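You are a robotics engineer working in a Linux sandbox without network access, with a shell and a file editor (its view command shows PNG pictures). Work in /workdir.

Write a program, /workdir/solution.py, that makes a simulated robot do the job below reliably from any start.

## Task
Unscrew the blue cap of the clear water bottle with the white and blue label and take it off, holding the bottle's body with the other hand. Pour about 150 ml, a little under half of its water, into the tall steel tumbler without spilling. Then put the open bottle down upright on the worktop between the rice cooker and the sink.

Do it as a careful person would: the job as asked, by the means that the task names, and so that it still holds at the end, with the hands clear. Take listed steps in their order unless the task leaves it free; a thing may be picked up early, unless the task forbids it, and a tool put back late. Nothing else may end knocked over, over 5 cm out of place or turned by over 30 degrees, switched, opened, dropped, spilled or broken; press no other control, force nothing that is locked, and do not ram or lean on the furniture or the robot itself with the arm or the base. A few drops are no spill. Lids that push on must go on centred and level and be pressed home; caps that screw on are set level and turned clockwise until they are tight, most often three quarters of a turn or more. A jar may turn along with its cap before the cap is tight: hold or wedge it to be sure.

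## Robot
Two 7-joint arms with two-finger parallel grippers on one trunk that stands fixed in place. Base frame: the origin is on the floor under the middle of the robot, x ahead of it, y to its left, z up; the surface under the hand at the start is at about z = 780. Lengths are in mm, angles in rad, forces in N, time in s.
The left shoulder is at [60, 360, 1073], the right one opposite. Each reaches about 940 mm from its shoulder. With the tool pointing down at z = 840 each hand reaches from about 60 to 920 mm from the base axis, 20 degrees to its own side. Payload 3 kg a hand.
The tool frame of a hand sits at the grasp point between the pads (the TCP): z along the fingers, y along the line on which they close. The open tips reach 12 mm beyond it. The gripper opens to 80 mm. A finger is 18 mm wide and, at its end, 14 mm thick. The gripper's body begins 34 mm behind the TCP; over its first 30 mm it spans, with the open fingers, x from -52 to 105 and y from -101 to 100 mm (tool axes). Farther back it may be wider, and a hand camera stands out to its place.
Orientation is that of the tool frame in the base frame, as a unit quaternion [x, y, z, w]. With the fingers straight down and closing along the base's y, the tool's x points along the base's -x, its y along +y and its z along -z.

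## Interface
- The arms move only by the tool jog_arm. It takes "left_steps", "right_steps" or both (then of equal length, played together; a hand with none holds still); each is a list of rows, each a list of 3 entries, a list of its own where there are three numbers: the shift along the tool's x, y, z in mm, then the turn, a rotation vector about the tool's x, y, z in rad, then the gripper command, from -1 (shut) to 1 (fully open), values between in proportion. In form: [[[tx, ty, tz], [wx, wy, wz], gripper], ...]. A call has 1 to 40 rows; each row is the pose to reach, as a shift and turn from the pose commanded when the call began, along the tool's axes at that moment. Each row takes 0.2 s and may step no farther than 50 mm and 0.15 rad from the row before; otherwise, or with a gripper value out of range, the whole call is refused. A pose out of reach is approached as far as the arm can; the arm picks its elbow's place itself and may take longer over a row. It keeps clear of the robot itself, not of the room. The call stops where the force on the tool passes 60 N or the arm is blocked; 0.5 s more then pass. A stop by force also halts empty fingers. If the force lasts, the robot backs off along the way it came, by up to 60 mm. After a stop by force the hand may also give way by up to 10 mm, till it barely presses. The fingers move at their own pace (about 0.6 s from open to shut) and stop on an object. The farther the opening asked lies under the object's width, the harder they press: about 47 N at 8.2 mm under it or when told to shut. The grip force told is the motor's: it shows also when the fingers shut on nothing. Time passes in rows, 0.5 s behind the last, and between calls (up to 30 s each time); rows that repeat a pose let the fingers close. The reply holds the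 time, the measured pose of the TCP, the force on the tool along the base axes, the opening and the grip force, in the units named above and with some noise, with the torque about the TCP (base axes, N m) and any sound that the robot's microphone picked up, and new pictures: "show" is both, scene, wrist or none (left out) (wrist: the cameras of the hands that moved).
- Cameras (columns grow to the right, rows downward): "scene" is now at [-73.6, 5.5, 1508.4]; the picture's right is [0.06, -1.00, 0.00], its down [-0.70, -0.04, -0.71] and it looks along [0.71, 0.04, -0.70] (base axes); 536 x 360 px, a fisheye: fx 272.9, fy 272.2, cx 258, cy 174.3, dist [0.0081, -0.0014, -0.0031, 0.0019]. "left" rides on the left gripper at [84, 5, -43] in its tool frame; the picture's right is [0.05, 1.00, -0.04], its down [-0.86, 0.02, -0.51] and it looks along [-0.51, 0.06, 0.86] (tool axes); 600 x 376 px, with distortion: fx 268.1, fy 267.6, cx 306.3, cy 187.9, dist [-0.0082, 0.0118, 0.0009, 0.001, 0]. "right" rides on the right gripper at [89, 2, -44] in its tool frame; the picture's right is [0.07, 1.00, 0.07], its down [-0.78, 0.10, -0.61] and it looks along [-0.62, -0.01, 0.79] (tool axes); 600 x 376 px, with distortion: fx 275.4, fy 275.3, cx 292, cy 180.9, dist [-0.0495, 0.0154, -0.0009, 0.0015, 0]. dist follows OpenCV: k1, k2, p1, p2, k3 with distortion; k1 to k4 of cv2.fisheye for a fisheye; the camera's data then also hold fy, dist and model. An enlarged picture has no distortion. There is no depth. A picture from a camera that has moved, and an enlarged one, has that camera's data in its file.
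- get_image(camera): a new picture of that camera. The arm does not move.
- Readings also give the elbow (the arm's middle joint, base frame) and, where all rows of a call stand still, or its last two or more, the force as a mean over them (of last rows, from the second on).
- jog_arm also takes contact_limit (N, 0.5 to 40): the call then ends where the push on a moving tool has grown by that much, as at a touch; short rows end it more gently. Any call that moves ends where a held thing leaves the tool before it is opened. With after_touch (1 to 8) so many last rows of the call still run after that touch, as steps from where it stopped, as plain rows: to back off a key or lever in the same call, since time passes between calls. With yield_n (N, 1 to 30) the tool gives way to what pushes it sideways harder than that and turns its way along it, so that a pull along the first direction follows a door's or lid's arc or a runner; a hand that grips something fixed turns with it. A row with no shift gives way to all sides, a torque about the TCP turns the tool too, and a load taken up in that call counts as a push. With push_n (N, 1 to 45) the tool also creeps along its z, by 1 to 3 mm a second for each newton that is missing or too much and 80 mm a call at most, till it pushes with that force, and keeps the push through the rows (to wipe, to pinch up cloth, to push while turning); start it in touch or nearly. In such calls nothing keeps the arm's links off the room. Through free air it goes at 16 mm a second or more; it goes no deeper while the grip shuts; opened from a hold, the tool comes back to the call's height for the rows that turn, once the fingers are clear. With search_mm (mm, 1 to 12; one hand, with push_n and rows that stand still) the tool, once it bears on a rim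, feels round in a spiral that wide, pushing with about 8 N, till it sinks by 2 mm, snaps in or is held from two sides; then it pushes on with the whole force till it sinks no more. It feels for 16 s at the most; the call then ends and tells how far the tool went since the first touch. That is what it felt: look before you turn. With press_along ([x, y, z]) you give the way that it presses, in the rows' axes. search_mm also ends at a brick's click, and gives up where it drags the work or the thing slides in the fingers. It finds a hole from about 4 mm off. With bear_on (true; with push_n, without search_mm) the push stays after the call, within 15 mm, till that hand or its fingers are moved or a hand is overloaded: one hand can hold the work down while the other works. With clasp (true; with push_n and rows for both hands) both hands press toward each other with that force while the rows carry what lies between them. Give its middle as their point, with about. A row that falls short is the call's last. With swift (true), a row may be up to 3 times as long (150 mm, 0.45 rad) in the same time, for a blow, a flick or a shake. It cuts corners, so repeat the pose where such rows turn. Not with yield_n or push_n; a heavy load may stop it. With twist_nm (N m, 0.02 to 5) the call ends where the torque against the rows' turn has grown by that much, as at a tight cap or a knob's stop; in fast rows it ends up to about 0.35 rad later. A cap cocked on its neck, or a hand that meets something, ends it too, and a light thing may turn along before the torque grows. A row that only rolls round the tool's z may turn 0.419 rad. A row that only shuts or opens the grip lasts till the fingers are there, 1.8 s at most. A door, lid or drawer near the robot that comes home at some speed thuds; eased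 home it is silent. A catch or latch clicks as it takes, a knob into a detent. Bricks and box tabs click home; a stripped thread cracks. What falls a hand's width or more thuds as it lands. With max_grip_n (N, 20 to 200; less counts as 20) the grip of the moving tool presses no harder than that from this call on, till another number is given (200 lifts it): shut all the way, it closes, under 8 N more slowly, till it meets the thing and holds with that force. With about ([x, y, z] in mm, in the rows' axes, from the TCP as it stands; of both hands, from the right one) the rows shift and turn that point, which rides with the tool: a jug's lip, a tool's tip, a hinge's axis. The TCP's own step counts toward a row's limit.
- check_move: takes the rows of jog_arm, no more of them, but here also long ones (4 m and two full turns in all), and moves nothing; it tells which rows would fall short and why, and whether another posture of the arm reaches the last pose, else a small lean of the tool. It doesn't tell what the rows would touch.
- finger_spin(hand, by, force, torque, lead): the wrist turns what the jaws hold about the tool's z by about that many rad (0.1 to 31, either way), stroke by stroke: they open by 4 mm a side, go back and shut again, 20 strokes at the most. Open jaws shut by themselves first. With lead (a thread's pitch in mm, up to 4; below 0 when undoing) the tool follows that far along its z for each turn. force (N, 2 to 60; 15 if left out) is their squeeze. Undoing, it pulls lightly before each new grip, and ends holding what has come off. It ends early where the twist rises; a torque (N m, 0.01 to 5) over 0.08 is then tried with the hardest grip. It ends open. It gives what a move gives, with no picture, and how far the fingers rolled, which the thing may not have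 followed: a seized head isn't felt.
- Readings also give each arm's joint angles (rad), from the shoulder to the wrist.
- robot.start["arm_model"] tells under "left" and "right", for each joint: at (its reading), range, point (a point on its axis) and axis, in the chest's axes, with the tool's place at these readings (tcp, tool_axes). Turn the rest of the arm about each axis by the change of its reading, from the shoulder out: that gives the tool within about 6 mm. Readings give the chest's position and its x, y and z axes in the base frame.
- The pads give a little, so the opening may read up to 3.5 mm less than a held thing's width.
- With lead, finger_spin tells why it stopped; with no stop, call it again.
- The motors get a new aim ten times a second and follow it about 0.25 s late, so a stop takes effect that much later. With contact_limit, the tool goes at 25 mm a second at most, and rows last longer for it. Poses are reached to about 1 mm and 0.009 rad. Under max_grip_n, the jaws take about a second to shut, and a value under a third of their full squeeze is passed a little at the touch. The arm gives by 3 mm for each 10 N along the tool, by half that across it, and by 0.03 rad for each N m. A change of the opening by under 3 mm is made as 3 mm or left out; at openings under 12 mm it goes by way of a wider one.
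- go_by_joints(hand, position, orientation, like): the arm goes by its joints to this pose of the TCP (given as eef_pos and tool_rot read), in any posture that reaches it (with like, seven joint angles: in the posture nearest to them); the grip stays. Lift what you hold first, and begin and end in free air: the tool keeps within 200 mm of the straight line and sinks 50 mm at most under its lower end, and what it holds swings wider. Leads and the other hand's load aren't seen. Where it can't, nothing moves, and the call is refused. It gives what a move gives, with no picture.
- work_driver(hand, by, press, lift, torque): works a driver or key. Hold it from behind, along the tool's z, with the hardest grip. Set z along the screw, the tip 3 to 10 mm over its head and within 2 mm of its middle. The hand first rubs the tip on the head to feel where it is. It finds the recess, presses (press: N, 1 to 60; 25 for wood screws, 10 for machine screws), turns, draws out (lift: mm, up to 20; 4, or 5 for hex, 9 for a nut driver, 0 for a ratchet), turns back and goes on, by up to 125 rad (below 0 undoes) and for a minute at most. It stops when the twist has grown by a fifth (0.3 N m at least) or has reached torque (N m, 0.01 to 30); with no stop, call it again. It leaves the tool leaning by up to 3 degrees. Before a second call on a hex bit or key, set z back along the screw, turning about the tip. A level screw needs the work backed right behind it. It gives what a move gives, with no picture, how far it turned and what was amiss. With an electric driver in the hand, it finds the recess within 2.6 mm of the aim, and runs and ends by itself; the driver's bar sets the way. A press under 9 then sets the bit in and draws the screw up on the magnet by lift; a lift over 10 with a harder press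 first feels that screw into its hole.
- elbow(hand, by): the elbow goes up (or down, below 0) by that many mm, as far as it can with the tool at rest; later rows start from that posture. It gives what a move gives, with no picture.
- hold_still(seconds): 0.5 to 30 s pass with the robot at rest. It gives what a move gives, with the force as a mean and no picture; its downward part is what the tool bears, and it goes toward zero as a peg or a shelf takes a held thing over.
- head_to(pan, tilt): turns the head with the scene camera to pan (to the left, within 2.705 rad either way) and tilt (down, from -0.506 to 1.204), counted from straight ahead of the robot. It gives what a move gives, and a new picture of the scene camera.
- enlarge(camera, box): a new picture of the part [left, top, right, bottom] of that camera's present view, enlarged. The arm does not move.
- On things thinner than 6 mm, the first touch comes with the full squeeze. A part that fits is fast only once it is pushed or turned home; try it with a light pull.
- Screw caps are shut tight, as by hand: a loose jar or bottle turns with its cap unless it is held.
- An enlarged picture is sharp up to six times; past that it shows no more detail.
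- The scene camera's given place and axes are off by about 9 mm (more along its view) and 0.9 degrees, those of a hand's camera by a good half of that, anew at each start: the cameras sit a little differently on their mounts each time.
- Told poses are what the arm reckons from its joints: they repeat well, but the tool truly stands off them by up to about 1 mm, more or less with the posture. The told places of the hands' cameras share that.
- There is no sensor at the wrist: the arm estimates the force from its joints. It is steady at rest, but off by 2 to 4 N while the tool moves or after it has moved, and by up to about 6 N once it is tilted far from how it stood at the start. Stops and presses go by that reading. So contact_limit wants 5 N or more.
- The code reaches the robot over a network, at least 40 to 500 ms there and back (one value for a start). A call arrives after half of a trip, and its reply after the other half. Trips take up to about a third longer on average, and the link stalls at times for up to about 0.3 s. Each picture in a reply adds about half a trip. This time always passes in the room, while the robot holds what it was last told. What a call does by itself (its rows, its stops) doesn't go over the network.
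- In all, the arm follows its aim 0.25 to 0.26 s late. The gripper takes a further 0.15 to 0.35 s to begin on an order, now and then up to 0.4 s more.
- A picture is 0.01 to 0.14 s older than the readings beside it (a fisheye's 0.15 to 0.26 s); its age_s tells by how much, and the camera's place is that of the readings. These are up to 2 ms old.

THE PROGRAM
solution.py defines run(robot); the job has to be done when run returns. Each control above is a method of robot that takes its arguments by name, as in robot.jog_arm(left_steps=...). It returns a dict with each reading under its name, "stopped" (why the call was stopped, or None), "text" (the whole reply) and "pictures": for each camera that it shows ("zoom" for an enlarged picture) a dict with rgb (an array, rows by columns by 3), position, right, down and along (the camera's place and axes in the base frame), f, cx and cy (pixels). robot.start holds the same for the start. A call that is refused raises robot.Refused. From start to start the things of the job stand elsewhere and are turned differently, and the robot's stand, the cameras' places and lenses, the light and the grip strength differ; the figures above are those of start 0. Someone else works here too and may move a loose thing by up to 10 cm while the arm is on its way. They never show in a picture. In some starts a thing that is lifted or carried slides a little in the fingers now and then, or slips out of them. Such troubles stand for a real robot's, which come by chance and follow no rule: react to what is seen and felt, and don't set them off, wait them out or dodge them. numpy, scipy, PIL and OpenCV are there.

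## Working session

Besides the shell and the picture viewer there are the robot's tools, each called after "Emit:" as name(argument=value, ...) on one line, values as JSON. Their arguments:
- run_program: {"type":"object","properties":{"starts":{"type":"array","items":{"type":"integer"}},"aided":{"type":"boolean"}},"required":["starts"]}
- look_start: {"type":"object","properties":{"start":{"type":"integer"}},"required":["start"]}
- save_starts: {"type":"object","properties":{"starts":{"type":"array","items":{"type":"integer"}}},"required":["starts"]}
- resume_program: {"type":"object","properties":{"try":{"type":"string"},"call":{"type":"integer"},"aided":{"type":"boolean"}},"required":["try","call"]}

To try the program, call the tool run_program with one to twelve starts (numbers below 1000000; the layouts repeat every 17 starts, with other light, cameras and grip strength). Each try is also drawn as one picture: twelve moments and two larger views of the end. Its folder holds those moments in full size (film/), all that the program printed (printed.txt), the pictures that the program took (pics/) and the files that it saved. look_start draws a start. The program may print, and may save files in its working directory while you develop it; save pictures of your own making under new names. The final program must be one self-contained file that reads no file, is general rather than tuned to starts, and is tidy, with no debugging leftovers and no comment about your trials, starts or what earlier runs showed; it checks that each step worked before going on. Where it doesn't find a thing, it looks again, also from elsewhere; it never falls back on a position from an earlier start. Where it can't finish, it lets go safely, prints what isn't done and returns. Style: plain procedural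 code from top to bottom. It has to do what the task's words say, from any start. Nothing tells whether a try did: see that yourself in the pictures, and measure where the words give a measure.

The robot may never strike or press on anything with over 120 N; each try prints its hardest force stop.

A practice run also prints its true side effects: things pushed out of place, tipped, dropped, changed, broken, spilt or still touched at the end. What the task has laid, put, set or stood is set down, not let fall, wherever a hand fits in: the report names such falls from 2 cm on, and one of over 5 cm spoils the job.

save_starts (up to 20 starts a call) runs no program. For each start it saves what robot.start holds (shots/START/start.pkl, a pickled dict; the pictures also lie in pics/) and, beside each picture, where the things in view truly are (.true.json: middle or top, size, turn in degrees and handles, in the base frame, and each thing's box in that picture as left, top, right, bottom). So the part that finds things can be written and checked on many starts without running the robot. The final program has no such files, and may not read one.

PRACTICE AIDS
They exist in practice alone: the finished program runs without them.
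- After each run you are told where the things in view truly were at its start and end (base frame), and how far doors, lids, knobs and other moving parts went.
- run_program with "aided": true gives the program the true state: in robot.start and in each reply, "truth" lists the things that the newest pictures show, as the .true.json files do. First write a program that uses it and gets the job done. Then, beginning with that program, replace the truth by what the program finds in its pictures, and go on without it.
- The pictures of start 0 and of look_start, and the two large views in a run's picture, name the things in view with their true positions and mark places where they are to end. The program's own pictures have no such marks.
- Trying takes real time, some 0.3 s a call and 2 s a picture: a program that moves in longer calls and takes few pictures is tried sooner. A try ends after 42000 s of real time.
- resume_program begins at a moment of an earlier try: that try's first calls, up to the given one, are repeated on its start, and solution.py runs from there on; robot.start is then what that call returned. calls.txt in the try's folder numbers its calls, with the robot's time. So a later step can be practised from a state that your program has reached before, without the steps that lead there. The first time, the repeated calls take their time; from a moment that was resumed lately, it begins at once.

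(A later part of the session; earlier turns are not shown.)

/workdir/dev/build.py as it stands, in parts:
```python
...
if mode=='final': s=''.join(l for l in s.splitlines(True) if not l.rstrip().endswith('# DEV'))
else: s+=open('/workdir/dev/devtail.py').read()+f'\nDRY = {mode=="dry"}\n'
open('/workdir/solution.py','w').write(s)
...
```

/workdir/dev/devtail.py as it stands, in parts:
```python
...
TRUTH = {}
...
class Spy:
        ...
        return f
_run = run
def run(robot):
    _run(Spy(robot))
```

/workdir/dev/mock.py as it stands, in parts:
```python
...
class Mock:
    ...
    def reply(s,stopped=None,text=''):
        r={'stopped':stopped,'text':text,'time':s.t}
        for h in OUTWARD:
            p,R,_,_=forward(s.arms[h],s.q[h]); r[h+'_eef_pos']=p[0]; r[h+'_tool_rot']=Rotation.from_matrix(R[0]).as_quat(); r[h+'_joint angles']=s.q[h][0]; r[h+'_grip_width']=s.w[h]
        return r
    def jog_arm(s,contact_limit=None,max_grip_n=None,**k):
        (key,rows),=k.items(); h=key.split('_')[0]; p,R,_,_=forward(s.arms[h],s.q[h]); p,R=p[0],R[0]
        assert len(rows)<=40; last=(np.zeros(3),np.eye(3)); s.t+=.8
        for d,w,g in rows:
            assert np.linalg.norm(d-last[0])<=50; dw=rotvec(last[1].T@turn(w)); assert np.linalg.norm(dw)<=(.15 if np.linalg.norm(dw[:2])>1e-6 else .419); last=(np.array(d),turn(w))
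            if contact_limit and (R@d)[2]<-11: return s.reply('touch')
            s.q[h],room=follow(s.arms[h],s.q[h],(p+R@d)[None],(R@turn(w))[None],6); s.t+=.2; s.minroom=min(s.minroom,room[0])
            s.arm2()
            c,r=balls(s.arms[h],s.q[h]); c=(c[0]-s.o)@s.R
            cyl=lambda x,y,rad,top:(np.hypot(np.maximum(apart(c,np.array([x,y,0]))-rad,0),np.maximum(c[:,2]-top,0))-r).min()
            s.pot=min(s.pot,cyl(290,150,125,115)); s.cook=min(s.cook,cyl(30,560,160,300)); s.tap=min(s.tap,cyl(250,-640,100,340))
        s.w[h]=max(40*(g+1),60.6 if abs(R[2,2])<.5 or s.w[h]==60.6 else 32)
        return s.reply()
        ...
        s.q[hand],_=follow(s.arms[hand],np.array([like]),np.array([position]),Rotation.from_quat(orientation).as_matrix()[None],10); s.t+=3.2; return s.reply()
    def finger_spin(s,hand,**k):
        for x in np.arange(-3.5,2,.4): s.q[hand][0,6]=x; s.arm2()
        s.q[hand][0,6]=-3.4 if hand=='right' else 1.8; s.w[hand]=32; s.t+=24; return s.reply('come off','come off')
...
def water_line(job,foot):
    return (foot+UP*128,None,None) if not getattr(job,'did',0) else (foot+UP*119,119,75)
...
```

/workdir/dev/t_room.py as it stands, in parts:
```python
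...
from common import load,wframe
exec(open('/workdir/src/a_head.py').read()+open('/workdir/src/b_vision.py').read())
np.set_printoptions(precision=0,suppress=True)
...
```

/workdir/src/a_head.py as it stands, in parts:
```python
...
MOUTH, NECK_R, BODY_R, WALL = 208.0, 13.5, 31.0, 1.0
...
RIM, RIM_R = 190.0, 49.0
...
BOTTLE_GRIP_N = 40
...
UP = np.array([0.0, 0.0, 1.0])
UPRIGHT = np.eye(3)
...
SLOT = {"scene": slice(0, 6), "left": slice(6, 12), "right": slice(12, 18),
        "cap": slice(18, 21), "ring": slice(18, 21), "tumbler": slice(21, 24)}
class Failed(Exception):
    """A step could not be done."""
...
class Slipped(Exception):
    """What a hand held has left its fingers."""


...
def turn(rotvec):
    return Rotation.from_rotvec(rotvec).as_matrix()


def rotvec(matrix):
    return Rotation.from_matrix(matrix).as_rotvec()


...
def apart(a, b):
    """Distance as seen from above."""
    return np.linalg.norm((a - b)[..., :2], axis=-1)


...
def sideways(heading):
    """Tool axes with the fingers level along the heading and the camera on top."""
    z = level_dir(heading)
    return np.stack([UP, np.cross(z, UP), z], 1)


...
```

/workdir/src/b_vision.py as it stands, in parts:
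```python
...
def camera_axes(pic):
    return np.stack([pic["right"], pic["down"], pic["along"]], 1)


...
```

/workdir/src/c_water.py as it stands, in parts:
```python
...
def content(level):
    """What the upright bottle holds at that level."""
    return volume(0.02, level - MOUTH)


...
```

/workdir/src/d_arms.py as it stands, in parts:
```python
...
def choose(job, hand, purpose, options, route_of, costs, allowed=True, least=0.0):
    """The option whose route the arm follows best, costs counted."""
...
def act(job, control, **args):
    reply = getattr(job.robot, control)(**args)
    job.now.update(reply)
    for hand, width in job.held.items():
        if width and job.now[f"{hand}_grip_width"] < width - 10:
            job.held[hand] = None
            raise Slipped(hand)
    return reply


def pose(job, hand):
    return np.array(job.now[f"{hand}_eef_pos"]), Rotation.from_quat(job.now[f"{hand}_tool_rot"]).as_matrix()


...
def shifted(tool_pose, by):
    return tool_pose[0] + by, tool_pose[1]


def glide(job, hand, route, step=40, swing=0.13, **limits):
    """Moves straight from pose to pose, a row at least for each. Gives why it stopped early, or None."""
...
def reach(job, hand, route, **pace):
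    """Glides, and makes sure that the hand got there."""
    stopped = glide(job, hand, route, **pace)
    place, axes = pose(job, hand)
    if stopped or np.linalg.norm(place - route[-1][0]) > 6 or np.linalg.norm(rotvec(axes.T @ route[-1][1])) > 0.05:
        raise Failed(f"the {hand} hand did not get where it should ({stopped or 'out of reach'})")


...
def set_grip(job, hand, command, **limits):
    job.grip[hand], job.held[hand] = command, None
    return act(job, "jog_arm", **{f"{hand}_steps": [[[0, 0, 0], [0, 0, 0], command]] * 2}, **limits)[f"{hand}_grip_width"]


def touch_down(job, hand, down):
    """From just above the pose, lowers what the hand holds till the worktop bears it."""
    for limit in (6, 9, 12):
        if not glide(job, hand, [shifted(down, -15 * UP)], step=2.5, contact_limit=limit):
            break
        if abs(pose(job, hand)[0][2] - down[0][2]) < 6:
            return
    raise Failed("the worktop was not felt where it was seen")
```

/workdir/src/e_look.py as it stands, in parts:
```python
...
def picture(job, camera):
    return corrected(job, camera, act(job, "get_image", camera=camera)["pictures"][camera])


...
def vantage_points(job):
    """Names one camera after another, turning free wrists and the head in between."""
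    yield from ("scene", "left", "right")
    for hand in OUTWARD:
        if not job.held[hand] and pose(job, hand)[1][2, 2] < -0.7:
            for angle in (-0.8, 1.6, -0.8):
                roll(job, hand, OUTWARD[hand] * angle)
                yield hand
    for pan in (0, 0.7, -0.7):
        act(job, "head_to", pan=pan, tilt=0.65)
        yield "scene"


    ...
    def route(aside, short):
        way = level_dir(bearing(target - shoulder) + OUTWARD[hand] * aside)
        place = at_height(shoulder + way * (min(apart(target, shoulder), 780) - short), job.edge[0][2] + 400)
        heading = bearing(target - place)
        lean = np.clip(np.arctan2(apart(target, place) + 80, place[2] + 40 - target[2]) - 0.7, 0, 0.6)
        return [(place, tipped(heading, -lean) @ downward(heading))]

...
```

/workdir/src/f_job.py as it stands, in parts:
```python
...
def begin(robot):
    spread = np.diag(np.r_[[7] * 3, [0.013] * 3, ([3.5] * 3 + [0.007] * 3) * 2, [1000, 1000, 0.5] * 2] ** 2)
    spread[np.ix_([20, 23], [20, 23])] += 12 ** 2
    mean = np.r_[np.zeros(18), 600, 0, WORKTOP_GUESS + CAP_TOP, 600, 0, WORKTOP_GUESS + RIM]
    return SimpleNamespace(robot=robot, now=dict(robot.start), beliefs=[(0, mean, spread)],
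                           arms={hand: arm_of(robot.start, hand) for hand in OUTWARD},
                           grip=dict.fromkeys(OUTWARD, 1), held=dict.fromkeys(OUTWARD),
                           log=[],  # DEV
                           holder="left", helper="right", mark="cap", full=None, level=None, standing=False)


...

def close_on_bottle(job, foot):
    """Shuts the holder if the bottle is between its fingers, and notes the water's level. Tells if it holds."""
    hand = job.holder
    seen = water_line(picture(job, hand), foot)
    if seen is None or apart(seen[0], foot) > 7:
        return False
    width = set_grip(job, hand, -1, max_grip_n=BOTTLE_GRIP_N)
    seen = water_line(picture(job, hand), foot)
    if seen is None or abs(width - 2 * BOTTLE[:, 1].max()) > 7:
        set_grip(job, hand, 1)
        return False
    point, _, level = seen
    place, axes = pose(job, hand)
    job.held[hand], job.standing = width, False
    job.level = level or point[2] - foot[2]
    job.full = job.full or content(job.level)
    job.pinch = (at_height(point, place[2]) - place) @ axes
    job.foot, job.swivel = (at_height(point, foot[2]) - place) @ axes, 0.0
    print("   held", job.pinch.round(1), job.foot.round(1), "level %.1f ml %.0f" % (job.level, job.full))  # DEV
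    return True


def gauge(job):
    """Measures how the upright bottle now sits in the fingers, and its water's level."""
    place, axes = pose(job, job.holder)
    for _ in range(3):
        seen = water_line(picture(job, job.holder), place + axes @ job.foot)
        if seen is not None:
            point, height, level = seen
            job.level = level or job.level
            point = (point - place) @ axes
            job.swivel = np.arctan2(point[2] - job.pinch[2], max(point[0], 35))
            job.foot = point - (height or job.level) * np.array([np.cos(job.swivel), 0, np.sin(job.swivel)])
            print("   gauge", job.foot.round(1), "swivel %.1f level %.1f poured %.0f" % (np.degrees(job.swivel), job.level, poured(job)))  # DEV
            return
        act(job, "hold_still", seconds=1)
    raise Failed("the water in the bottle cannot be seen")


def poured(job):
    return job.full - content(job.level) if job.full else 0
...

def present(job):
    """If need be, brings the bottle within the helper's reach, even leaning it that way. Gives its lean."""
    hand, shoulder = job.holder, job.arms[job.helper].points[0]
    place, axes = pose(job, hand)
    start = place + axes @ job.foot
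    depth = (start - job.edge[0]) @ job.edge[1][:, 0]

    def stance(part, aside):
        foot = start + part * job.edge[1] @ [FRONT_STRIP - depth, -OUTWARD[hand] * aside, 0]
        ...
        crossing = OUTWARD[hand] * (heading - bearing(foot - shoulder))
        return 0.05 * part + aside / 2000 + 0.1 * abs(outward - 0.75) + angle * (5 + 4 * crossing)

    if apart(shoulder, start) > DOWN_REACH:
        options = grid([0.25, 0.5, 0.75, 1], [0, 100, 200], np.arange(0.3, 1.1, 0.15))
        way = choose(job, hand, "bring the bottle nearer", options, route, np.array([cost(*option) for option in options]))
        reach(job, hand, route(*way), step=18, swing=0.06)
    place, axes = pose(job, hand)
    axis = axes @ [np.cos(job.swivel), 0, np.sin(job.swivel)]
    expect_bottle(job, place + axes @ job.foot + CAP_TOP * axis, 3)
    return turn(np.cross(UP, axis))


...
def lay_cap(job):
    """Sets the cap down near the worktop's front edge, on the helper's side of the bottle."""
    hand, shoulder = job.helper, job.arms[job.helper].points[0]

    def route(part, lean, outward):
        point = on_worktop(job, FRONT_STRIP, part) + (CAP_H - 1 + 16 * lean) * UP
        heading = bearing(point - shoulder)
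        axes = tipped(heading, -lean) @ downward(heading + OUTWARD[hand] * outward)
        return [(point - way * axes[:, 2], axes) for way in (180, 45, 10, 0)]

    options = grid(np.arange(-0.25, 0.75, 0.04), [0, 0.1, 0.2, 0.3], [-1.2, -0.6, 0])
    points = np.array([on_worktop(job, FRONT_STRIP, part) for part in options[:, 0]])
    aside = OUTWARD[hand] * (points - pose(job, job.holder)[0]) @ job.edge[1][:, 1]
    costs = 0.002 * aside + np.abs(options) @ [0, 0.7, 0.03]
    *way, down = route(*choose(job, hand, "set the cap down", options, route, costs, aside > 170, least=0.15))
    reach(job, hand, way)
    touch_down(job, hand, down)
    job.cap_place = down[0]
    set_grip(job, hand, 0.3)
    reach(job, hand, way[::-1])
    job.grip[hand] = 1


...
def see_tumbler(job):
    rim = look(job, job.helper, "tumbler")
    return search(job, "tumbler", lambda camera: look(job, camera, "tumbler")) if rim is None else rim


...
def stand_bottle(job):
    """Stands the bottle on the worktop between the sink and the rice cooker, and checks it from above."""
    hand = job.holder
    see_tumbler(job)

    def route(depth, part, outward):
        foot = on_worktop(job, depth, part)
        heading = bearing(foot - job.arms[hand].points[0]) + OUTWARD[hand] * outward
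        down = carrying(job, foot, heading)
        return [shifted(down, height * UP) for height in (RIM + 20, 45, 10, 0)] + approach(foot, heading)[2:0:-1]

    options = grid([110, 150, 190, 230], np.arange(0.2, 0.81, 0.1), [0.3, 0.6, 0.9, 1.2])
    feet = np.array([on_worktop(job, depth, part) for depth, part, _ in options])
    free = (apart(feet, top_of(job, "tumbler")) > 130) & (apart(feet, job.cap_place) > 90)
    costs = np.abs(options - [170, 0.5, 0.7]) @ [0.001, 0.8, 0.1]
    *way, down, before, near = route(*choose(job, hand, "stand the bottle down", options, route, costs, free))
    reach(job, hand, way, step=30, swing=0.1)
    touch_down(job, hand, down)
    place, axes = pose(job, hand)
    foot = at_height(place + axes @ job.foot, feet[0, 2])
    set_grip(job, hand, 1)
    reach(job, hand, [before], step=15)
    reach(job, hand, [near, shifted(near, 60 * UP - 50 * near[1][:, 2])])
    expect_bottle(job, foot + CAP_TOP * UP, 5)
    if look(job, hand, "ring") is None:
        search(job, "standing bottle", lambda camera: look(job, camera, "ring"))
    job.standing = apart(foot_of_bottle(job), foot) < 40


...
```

View /workdir/pics/m.png

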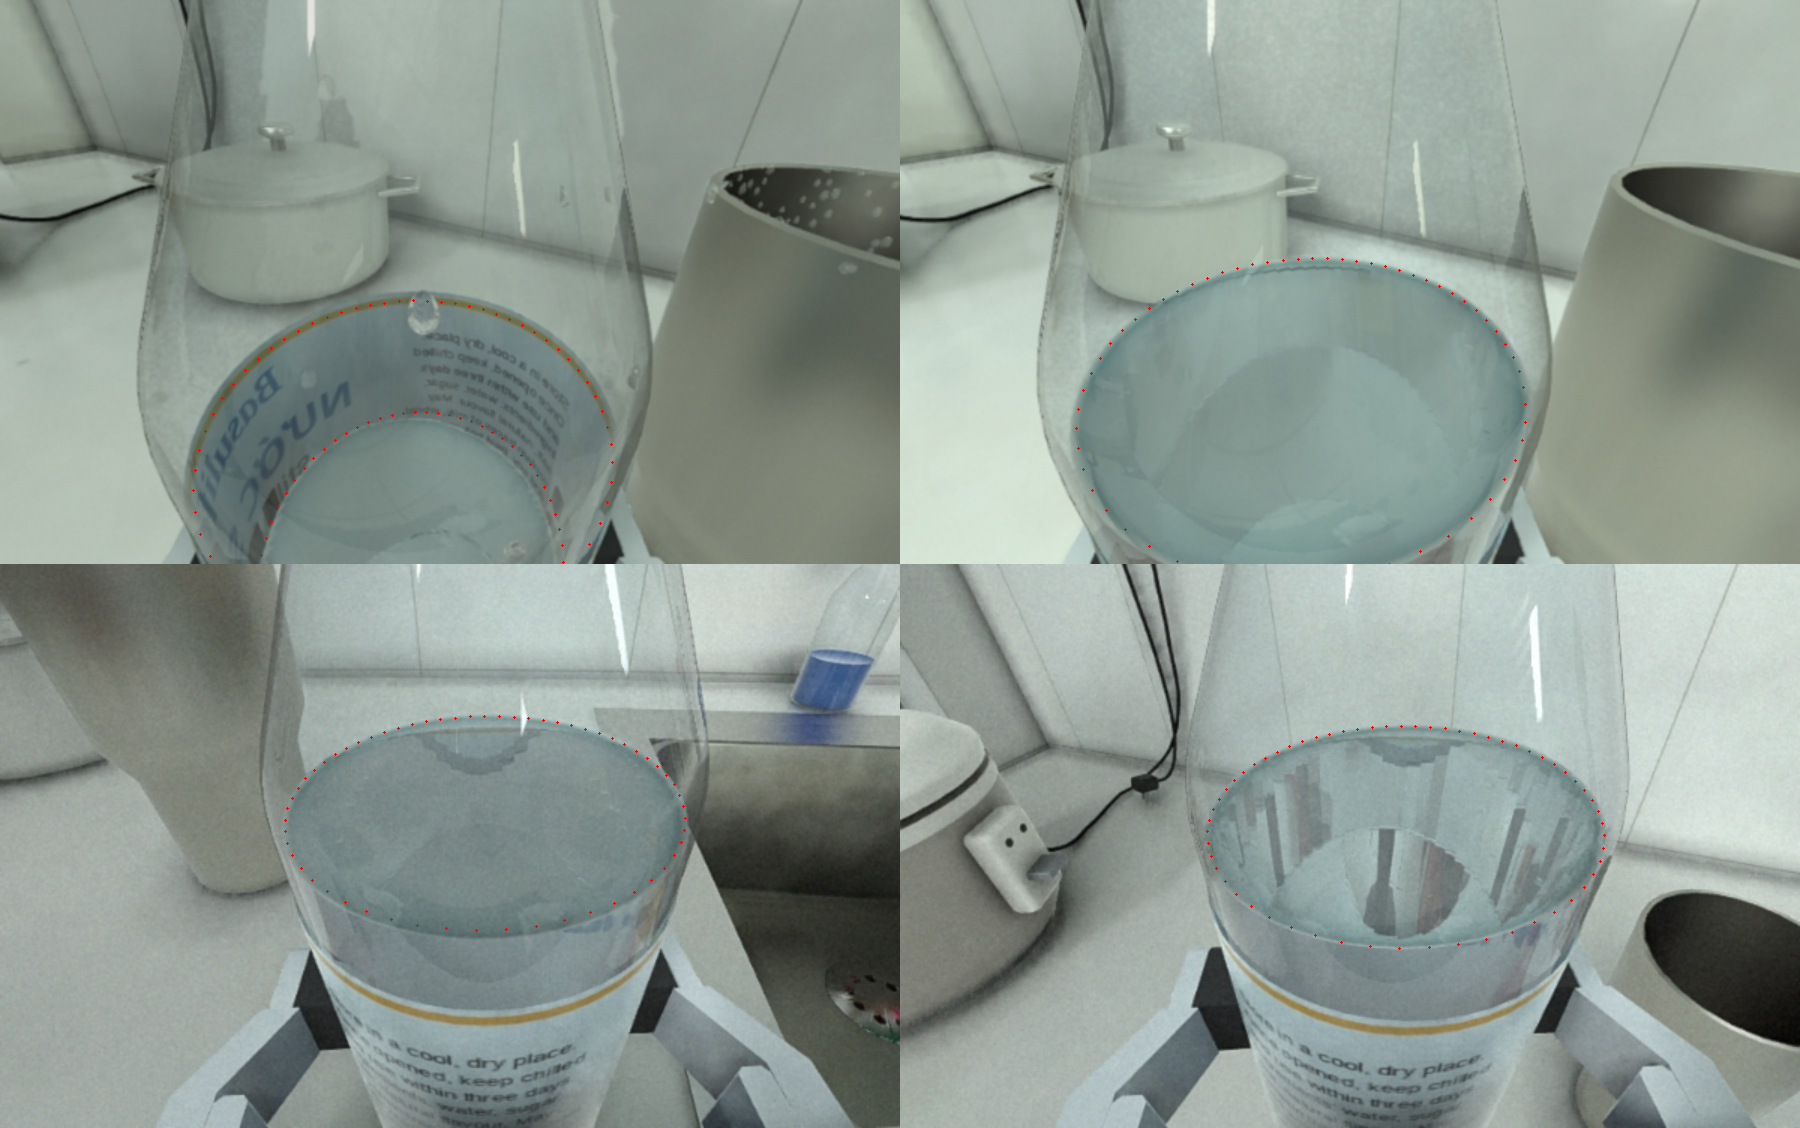

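```bash
cd /workdir; python3 - <<'E'
def sub(p,*pairs):
    s=open(p).read()
    for a,b in pairs:
        assert s.count(a)==1,(p,a,s.count(a))
        s=s.replace(a,b)
    open(p,'w').write(s)
sub('src/a_head.py',('"""What a hand held has left its fingers."""','"""The bottle has left the holder\'s fingers."""'))
sub('src/d_arms.py',('''            job.held[hand] = None
            raise Slipped(hand)
''','''            job.held[hand] = None
            if hand == job.holder:
                raise Slipped("the bottle slipped")
'''),
('''def touch_down(job, hand, down):
    """From just above the pose, lowers what the hand holds till the worktop bears it."""
    for limit in (6, 9, 12):
        if not glide(job, hand, [shifted(down, -15 * UP)], step=2.5, contact_limit=limit):
            break
        if abs(pose(job, hand)[0][2] - down[0][2]) < 6:
            return
    raise Failed("the worktop was not felt where it was seen")
''','''def ease_open(job, hand, opening):
    """Opens the fingers little by little, so that what they held settles between them."""
    widths = np.linspace(job.now[f"{hand}_grip_width"], opening, 6)[1:]
    job.grip[hand], job.held[hand] = opening / 40 - 1, None
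    act(job, "jog_arm", **{f"{hand}_steps": [[[0, 0, 0], [0, 0, 0], width / 40 - 1] for width in np.repeat(widths, 3)]})


def touch_down(job, hand, down):
    """From just above the pose, lowers what the hand holds till the worktop bears it."""
    for limit, slack in ((6, 3), (11, 15)):
        if not glide(job, hand, [shifted(down, -15 * UP)], step=2.5, contact_limit=limit):
            break
        if pose(job, hand)[0][2] - down[0][2] < slack:
            return
    raise Failed("the worktop was not felt where it was seen")
'''))
sub('src/e_look.py',("for angle in (-0.8, 1.6, -0.8):","for angle in (-0.7, -0.7, -0.7, 2.9, -0.8):"),("for pan in (0, 0.7, -0.7):","for pan in (0.7, -0.7, 0):"))
s=open('src/f_job.py').read()
a=s.index('def close_on_bottle'); b=s.index('def present')
s=s[:a]+'''def close_on_bottle(job, foot):
    """Shuts the holder if the bottle is between its fingers, and notes the water's level. Tells if it holds."""
    hand = job.holder
    before = water_line(picture(job, hand), foot)
    if before is None or apart(before[0], foot) > 12:
        return False
    width = set_grip(job, hand, -1, max_grip_n=BOTTLE_GRIP_N)
    seen = water_line(picture(job, hand), foot)
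    if seen is None or abs(width - 2 * BODY_R) > 7:
        ease_open(job, hand, 80)
        return False
    point, _, level = seen
    place, axes = pose(job, hand)
    job.held[hand], job.standing = width, False
    job.level = level or point[2] - foot[2]
    job.full = job.full or content(job.level)
    job.foot, job.seat = (foot - place) @ axes * [1, 0, 1], UPRIGHT
    job.pinch = job.foot * [0, 1, 1]
    job.squint = (point - place) @ axes - job.foot - [job.level, 0, 0]
    print("   held", job.foot.round(1), "squint", job.squint.round(1), "level %.1f ml %.0f" % (job.level, job.full))  # DEV
    return True


def gauge(job):
    """Lets the water settle, then measures its level and how the upright bottle now sits in the fingers."""
    for _ in range(3):
        act(job, "hold_still", seconds=1)
        place, axes = pose(job, job.holder)
        seen = water_line(picture(job, job.holder), place + axes @ (job.foot + job.squint))
        if seen is not None:
            point, height, level = seen
            job.level = level or job.level
            point = (point - place) @ axes - job.squint
            job.seat = turn(np.cross([1, 0, 0], point - job.pinch) / max(point[0], 35))
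            job.foot = point - (height or job.level) * job.seat[:, 0]
            print("   gauge", job.foot.round(1), "seat", np.degrees(rotvec(job.seat)).round(1), "level %.1f poured %.0f" % (job.level, poured(job)))  # DEV
            return
    raise Failed("the water in the bottle cannot be seen")


def poured(job):
    return job.full - content(job.level) if job.full else 0


def carrying(job, foot, heading, lean=UPRIGHT):
    """The holder's pose that brings the bottle's foot there."""
    axes = lean @ sideways(heading) @ job.seat.T
    return foot - axes @ job.foot, axes


'''+s[b:]
open('src/f_job.py','w').write(s)
sub('src/f_job.py',
("axis = axes @ [np.cos(job.swivel), 0, np.sin(job.swivel)]","axis = axes @ job.seat[:, 0]"),
("np.r_[[7] * 3, [0.013] * 3, ([3.5] * 3 + [0.007] * 3) * 2,","np.r_[7, 7, 12, [0.013] * 3, ([4, 4, 6.5] + [0.007] * 3) * 2,"),
('mark="cap", full=None,','mark="cap", cap_place=np.zeros(3), full=None,'),
("for way in (180, 45, 10, 0)]","for way in (180, 45, 14, 0)]"),
('''    reach(job, hand, way)
    touch_down(job, hand, down)
    job.cap_place = down[0]
    set_grip(job, hand, 0.3)
''','''    reach(job, hand, way)
    if job.held[hand]:
        touch_down(job, hand, down)
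        job.cap_place = down[0]
    set_grip(job, hand, 0.3)
'''),
('''        gauge(job)
        if apart(see_tumbler(job), rim) > 10:''','''        gauge(job)
        if apart(see_tumbler(job), rim) > 10:'''),
("for height in (RIM + 20, 45, 10, 0)]","for height in (RIM + 20, 45, 12, 0)]"),
('''    *way, down, before, near = route(*choose(job, hand, "stand the bottle down", options, route, costs, free))
    reach(job, hand, way, step=30, swing=0.1)
''','''    way = choose(job, hand, "stand the bottle down", options, route, costs, free)
    reach(job, hand, route(*way)[:2], step=30, swing=0.1)
    gauge(job)
    above, down, before, near = route(*way)[2:]
    reach(job, hand, [above], step=12)
'''),
('''    set_grip(job, hand, 1)
    reach(job, hand, [before], step=15)''','''    ease_open(job, hand, 80)
    reach(job, hand, [before], step=15)'''),
)
s=open('dev/devtail.py').read()
s=s.replace('''_run = run
def run(robot):
    _run(Spy(robot))''','''_run = run
MEAS = []
_weigh_in = weigh_in
def weigh_in(job, camera, pic, thing, top):
    import copy
    MEAS.append(dict(camera=camera, thing=thing, top=top, position=pic["position"], axes=camera_axes(pic), slot=job.beliefs[0][1][SLOT[camera]].copy(), truth=copy.deepcopy(TRUTH)))
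    _weigh_in(job, camera, pic, thing, top)
def run(robot):
    import pickle
    try: _run(Spy(robot))
    finally: pickle.dump(MEAS, open("meas.pkl", "wb"))''')
open('dev/devtail.py','w').write(s)
s=open('dev/mock.py').read()
s=s.replace("    def finger_spin(","    def hold_still(s,seconds): s.t+=seconds; return s.reply()\n    def finger_spin(").replace("(R@d)[2]<-11","(R@d)[2]<-14.5")
open('dev/mock.py','w').write(s)
E
python3 dev/mock.py | cut -c1-260; python3 dev/build.py dry
```

```text
0 B[  -3. -277.] U[ 123. -178.] right t=121 cpu 0.8 aa (43, 40) room 0.27 pot 226 cook 189 tap 229 watch:0.50 swing:0.50[0.75, 0.5] grip:0.50 bring:0.50[0.75, 0.0, 0.75] set:0.50[0.43, 0.0, -1.2] watch:0.50 pour:0.42[0.75, 1.25] stand:0.50[150.0, 0.5, 0.6] 
1 B[ -46. -310.] U[ 255. -116.] left t=125 cpu 1.1 aa (42, 42) room 0.25 pot 90 cook 334 tap 213 watch:0.50 swing:0.50[1.05, 0.5] grip:0.50 bring:0.48[1.0, 200.0, 0.45] set:-1.00[0.71, 0.0, 0.0] watch:0.50 pour:0.36[1.2, 1.25] set:0.34[-0.05, 0.3, 0.0] stand:0
2 B[ -23. -284.] U[ 91. -65.] right t=121 cpu 0.8 aa (43, 40) room 0.27 pot 240 cook 313 tap 199 watch:0.50 swing:0.50[0.75, 0.5] grip:0.50 bring:0.50[1.0, 0.0, 0.6] set:0.44[0.39, 0.0, 0.0] watch:0.50 pour:0.42[0.75, 1.25] stand:0.50[110.0, 0.5, 0.6] 
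3 B[ -41. -321.] U[  92. -167.] left t=117 cpu 0.7 aa (43, 37) room 0.25 pot 261 cook 335 tap 159 watch:0.50 swing:0.50[0.75, 0.5] grip:0.50 set:0.50[-0.21, 0.0, -1.2] watch:0.50 pour:0.42[0.75, 1.25] stand:0.50[150.0, 0.5, 0.6] 
4 B[ -47. -315.] U[ 142. -224.] left t=117 cpu 0.7 aa (43, 37) room 0.25 pot 259 cook 349 tap 116 watch:0.50 swing:0.50[0.75, 0.5] grip:0.50 set:0.50[-0.25, 0.0, -0.6] watch:0.50 pour:0.42[0.75, 1.25] stand:0.50[150.0, 0.5, 0.6] 
5 B[ -29. -270.] U[ 183. -113.] left t=117 cpu 0.7 aa (43, 37) room 0.25 pot 198 cook 325 tap 130 watch:0.50 swing:0.50[0.75, 0.5] grip:0.50 set:0.50[-0.21, 0.0, 0.0] watch:0.50 pour:0.42[0.75, 1.25] stand:0.50[150.0, 0.5, 0.6] 
6 B[ -48. -291.] U[ 225. -130.] left t=117 cpu 0.7 aa (43, 37) room 0.25 pot 177 cook 328 tap 143 watch:0.50 swing:0.50[0.75, 0.5] grip:0.50 set:0.50[-0.21, 0.0, -0.6] watch:0.50 pour:0.42[0.75, 1.25] stand:0.50[150.0, 0.5, 0.6] 
7 B[ -10. -290.] U[209. -91.] left t=117 cpu 0.7 aa (43, 37) room 0.25 pot 167 cook 302 tap 120 watch:0.50 swing:0.50[0.75, 0.5] grip:0.50 set:0.50[-0.21, 0.0, -0.6] watch:0.50 pour:0.42[0.75, 1.25] stand:0.50[150.0, 0.5, 0.6] 
8 B[ -28. -301.] U[  98. -126.] left t=117 cpu 0.7 aa (43, 37) room 0.25 pot 250 cook 329 tap 141 watch:0.50 swing:0.50[0.75, 0.5] grip:0.50 set:0.50[-0.21, 0.0, -1.2] watch:0.50 pour:0.42[0.75, 1.25] stand:0.50[150.0, 0.5, 0.6] 
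9 B[ -25. -298.] U[ 227. -216.] left t=118 cpu 0.8 aa (43, 37) room 0.25 pot 232 cook 352 tap 105 watch:0.50 swing:0.50[0.75, 0.5] grip:0.50 set:0.50[-0.25, 0.0, 0.0] watch:0.50 pour:0.42[0.75, 1.25] stand:0.50[150.0, 0.5, 0.6] 
10 B[ -55. -282.] U[ 60. -87.] left t=117 cpu 0.7 aa (43, 37) room 0.25 pot 255 cook 314 tap 91 watch:0.50 swing:0.50[0.75, 0.5] grip:0.50 set:0.50[-0.21, 0.0, -0.6] watch:0.50 pour:0.42[0.75, 1.25] stand:0.50[150.0, 0.5, 0.6] 
11 B[ -69. -277.] U[263. -63.] left t=118 cpu 0.7 aa (43, 37) room 0.25 pot 115 cook 279 tap 119 watch:0.50 swing:0.50[0.75, 0.5] grip:0.50 set:0.50[-0.21, 0.0, -0.6] watch:0.50 pour:0.42[0.75, 1.25] stand:0.50[190.0, 0.5, 0.6] 
12 B[ -30. -302.] U[131. -45.] left t=118 cpu 0.7 aa (43, 37) room 0.24 pot 187 cook 277 tap 137 watch:0.50 swing:0.50[0.75, 0.5] grip:0.50 set:0.50[-0.21, 0.0, -0.6] watch:0.50 pour:0.42[0.75, 1.25] stand:0.50[190.0, 0.5, 0.6] 
13 B[ -48. -308.] U[ 157. -162.] left t=116 cpu 0.7 aa (43, 36) room 0.25 pot 237 cook 343 tap 151 watch:0.50 swing:0.50[0.75, 0.5] grip:0.50 set:0.50[-0.25, 0.0, -0.6] watch:0.50 pour:0.42[0.75, 1.25] stand:0.50[150.0, 0.5, 0.6] 
14 B[ -86. -284.] U[ 129. -166.] left t=116 cpu 0.7 aa (43, 37) room 0.25 pot 225 cook 325 tap 115 watch:0.50 swing:0.50[0.75, 0.5] grip:0.50 set:0.50[-0.17, 0.0, -1.2] watch:0.50 pour:0.42[0.75, 1.25] stand:0.50[190.0, 0.5, 0.6] 
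15 B[  14. -287.] U[132. -62.] left t=118 cpu 0.7 aa (43, 37) room 0.25 pot 196 cook 294 tap 78 watch:0.50 swing:0.50[0.75, 0.5] grip:0.50 set:0.49[-0.21, 0.0, 0.0] watch:0.50 pour:0.42[0.75, 1.25] stand:0.50[150.0, 0.5, 0.6] 
16 B[ -37. -300.] U[235. -69.] left t=117 cpu 0.7 aa (43, 36) room 0.25 pot 131 cook 270 tap 98 watch:0.50 swing:0.50[0.75, 0.5] grip:0.50 set:0.50[-0.21, 0.0, -0.6] watch:0.50 pour:0.42[0.75, 1.25] stand:0.50[150.0, 0.5, 0.6] 
1051 lines
```

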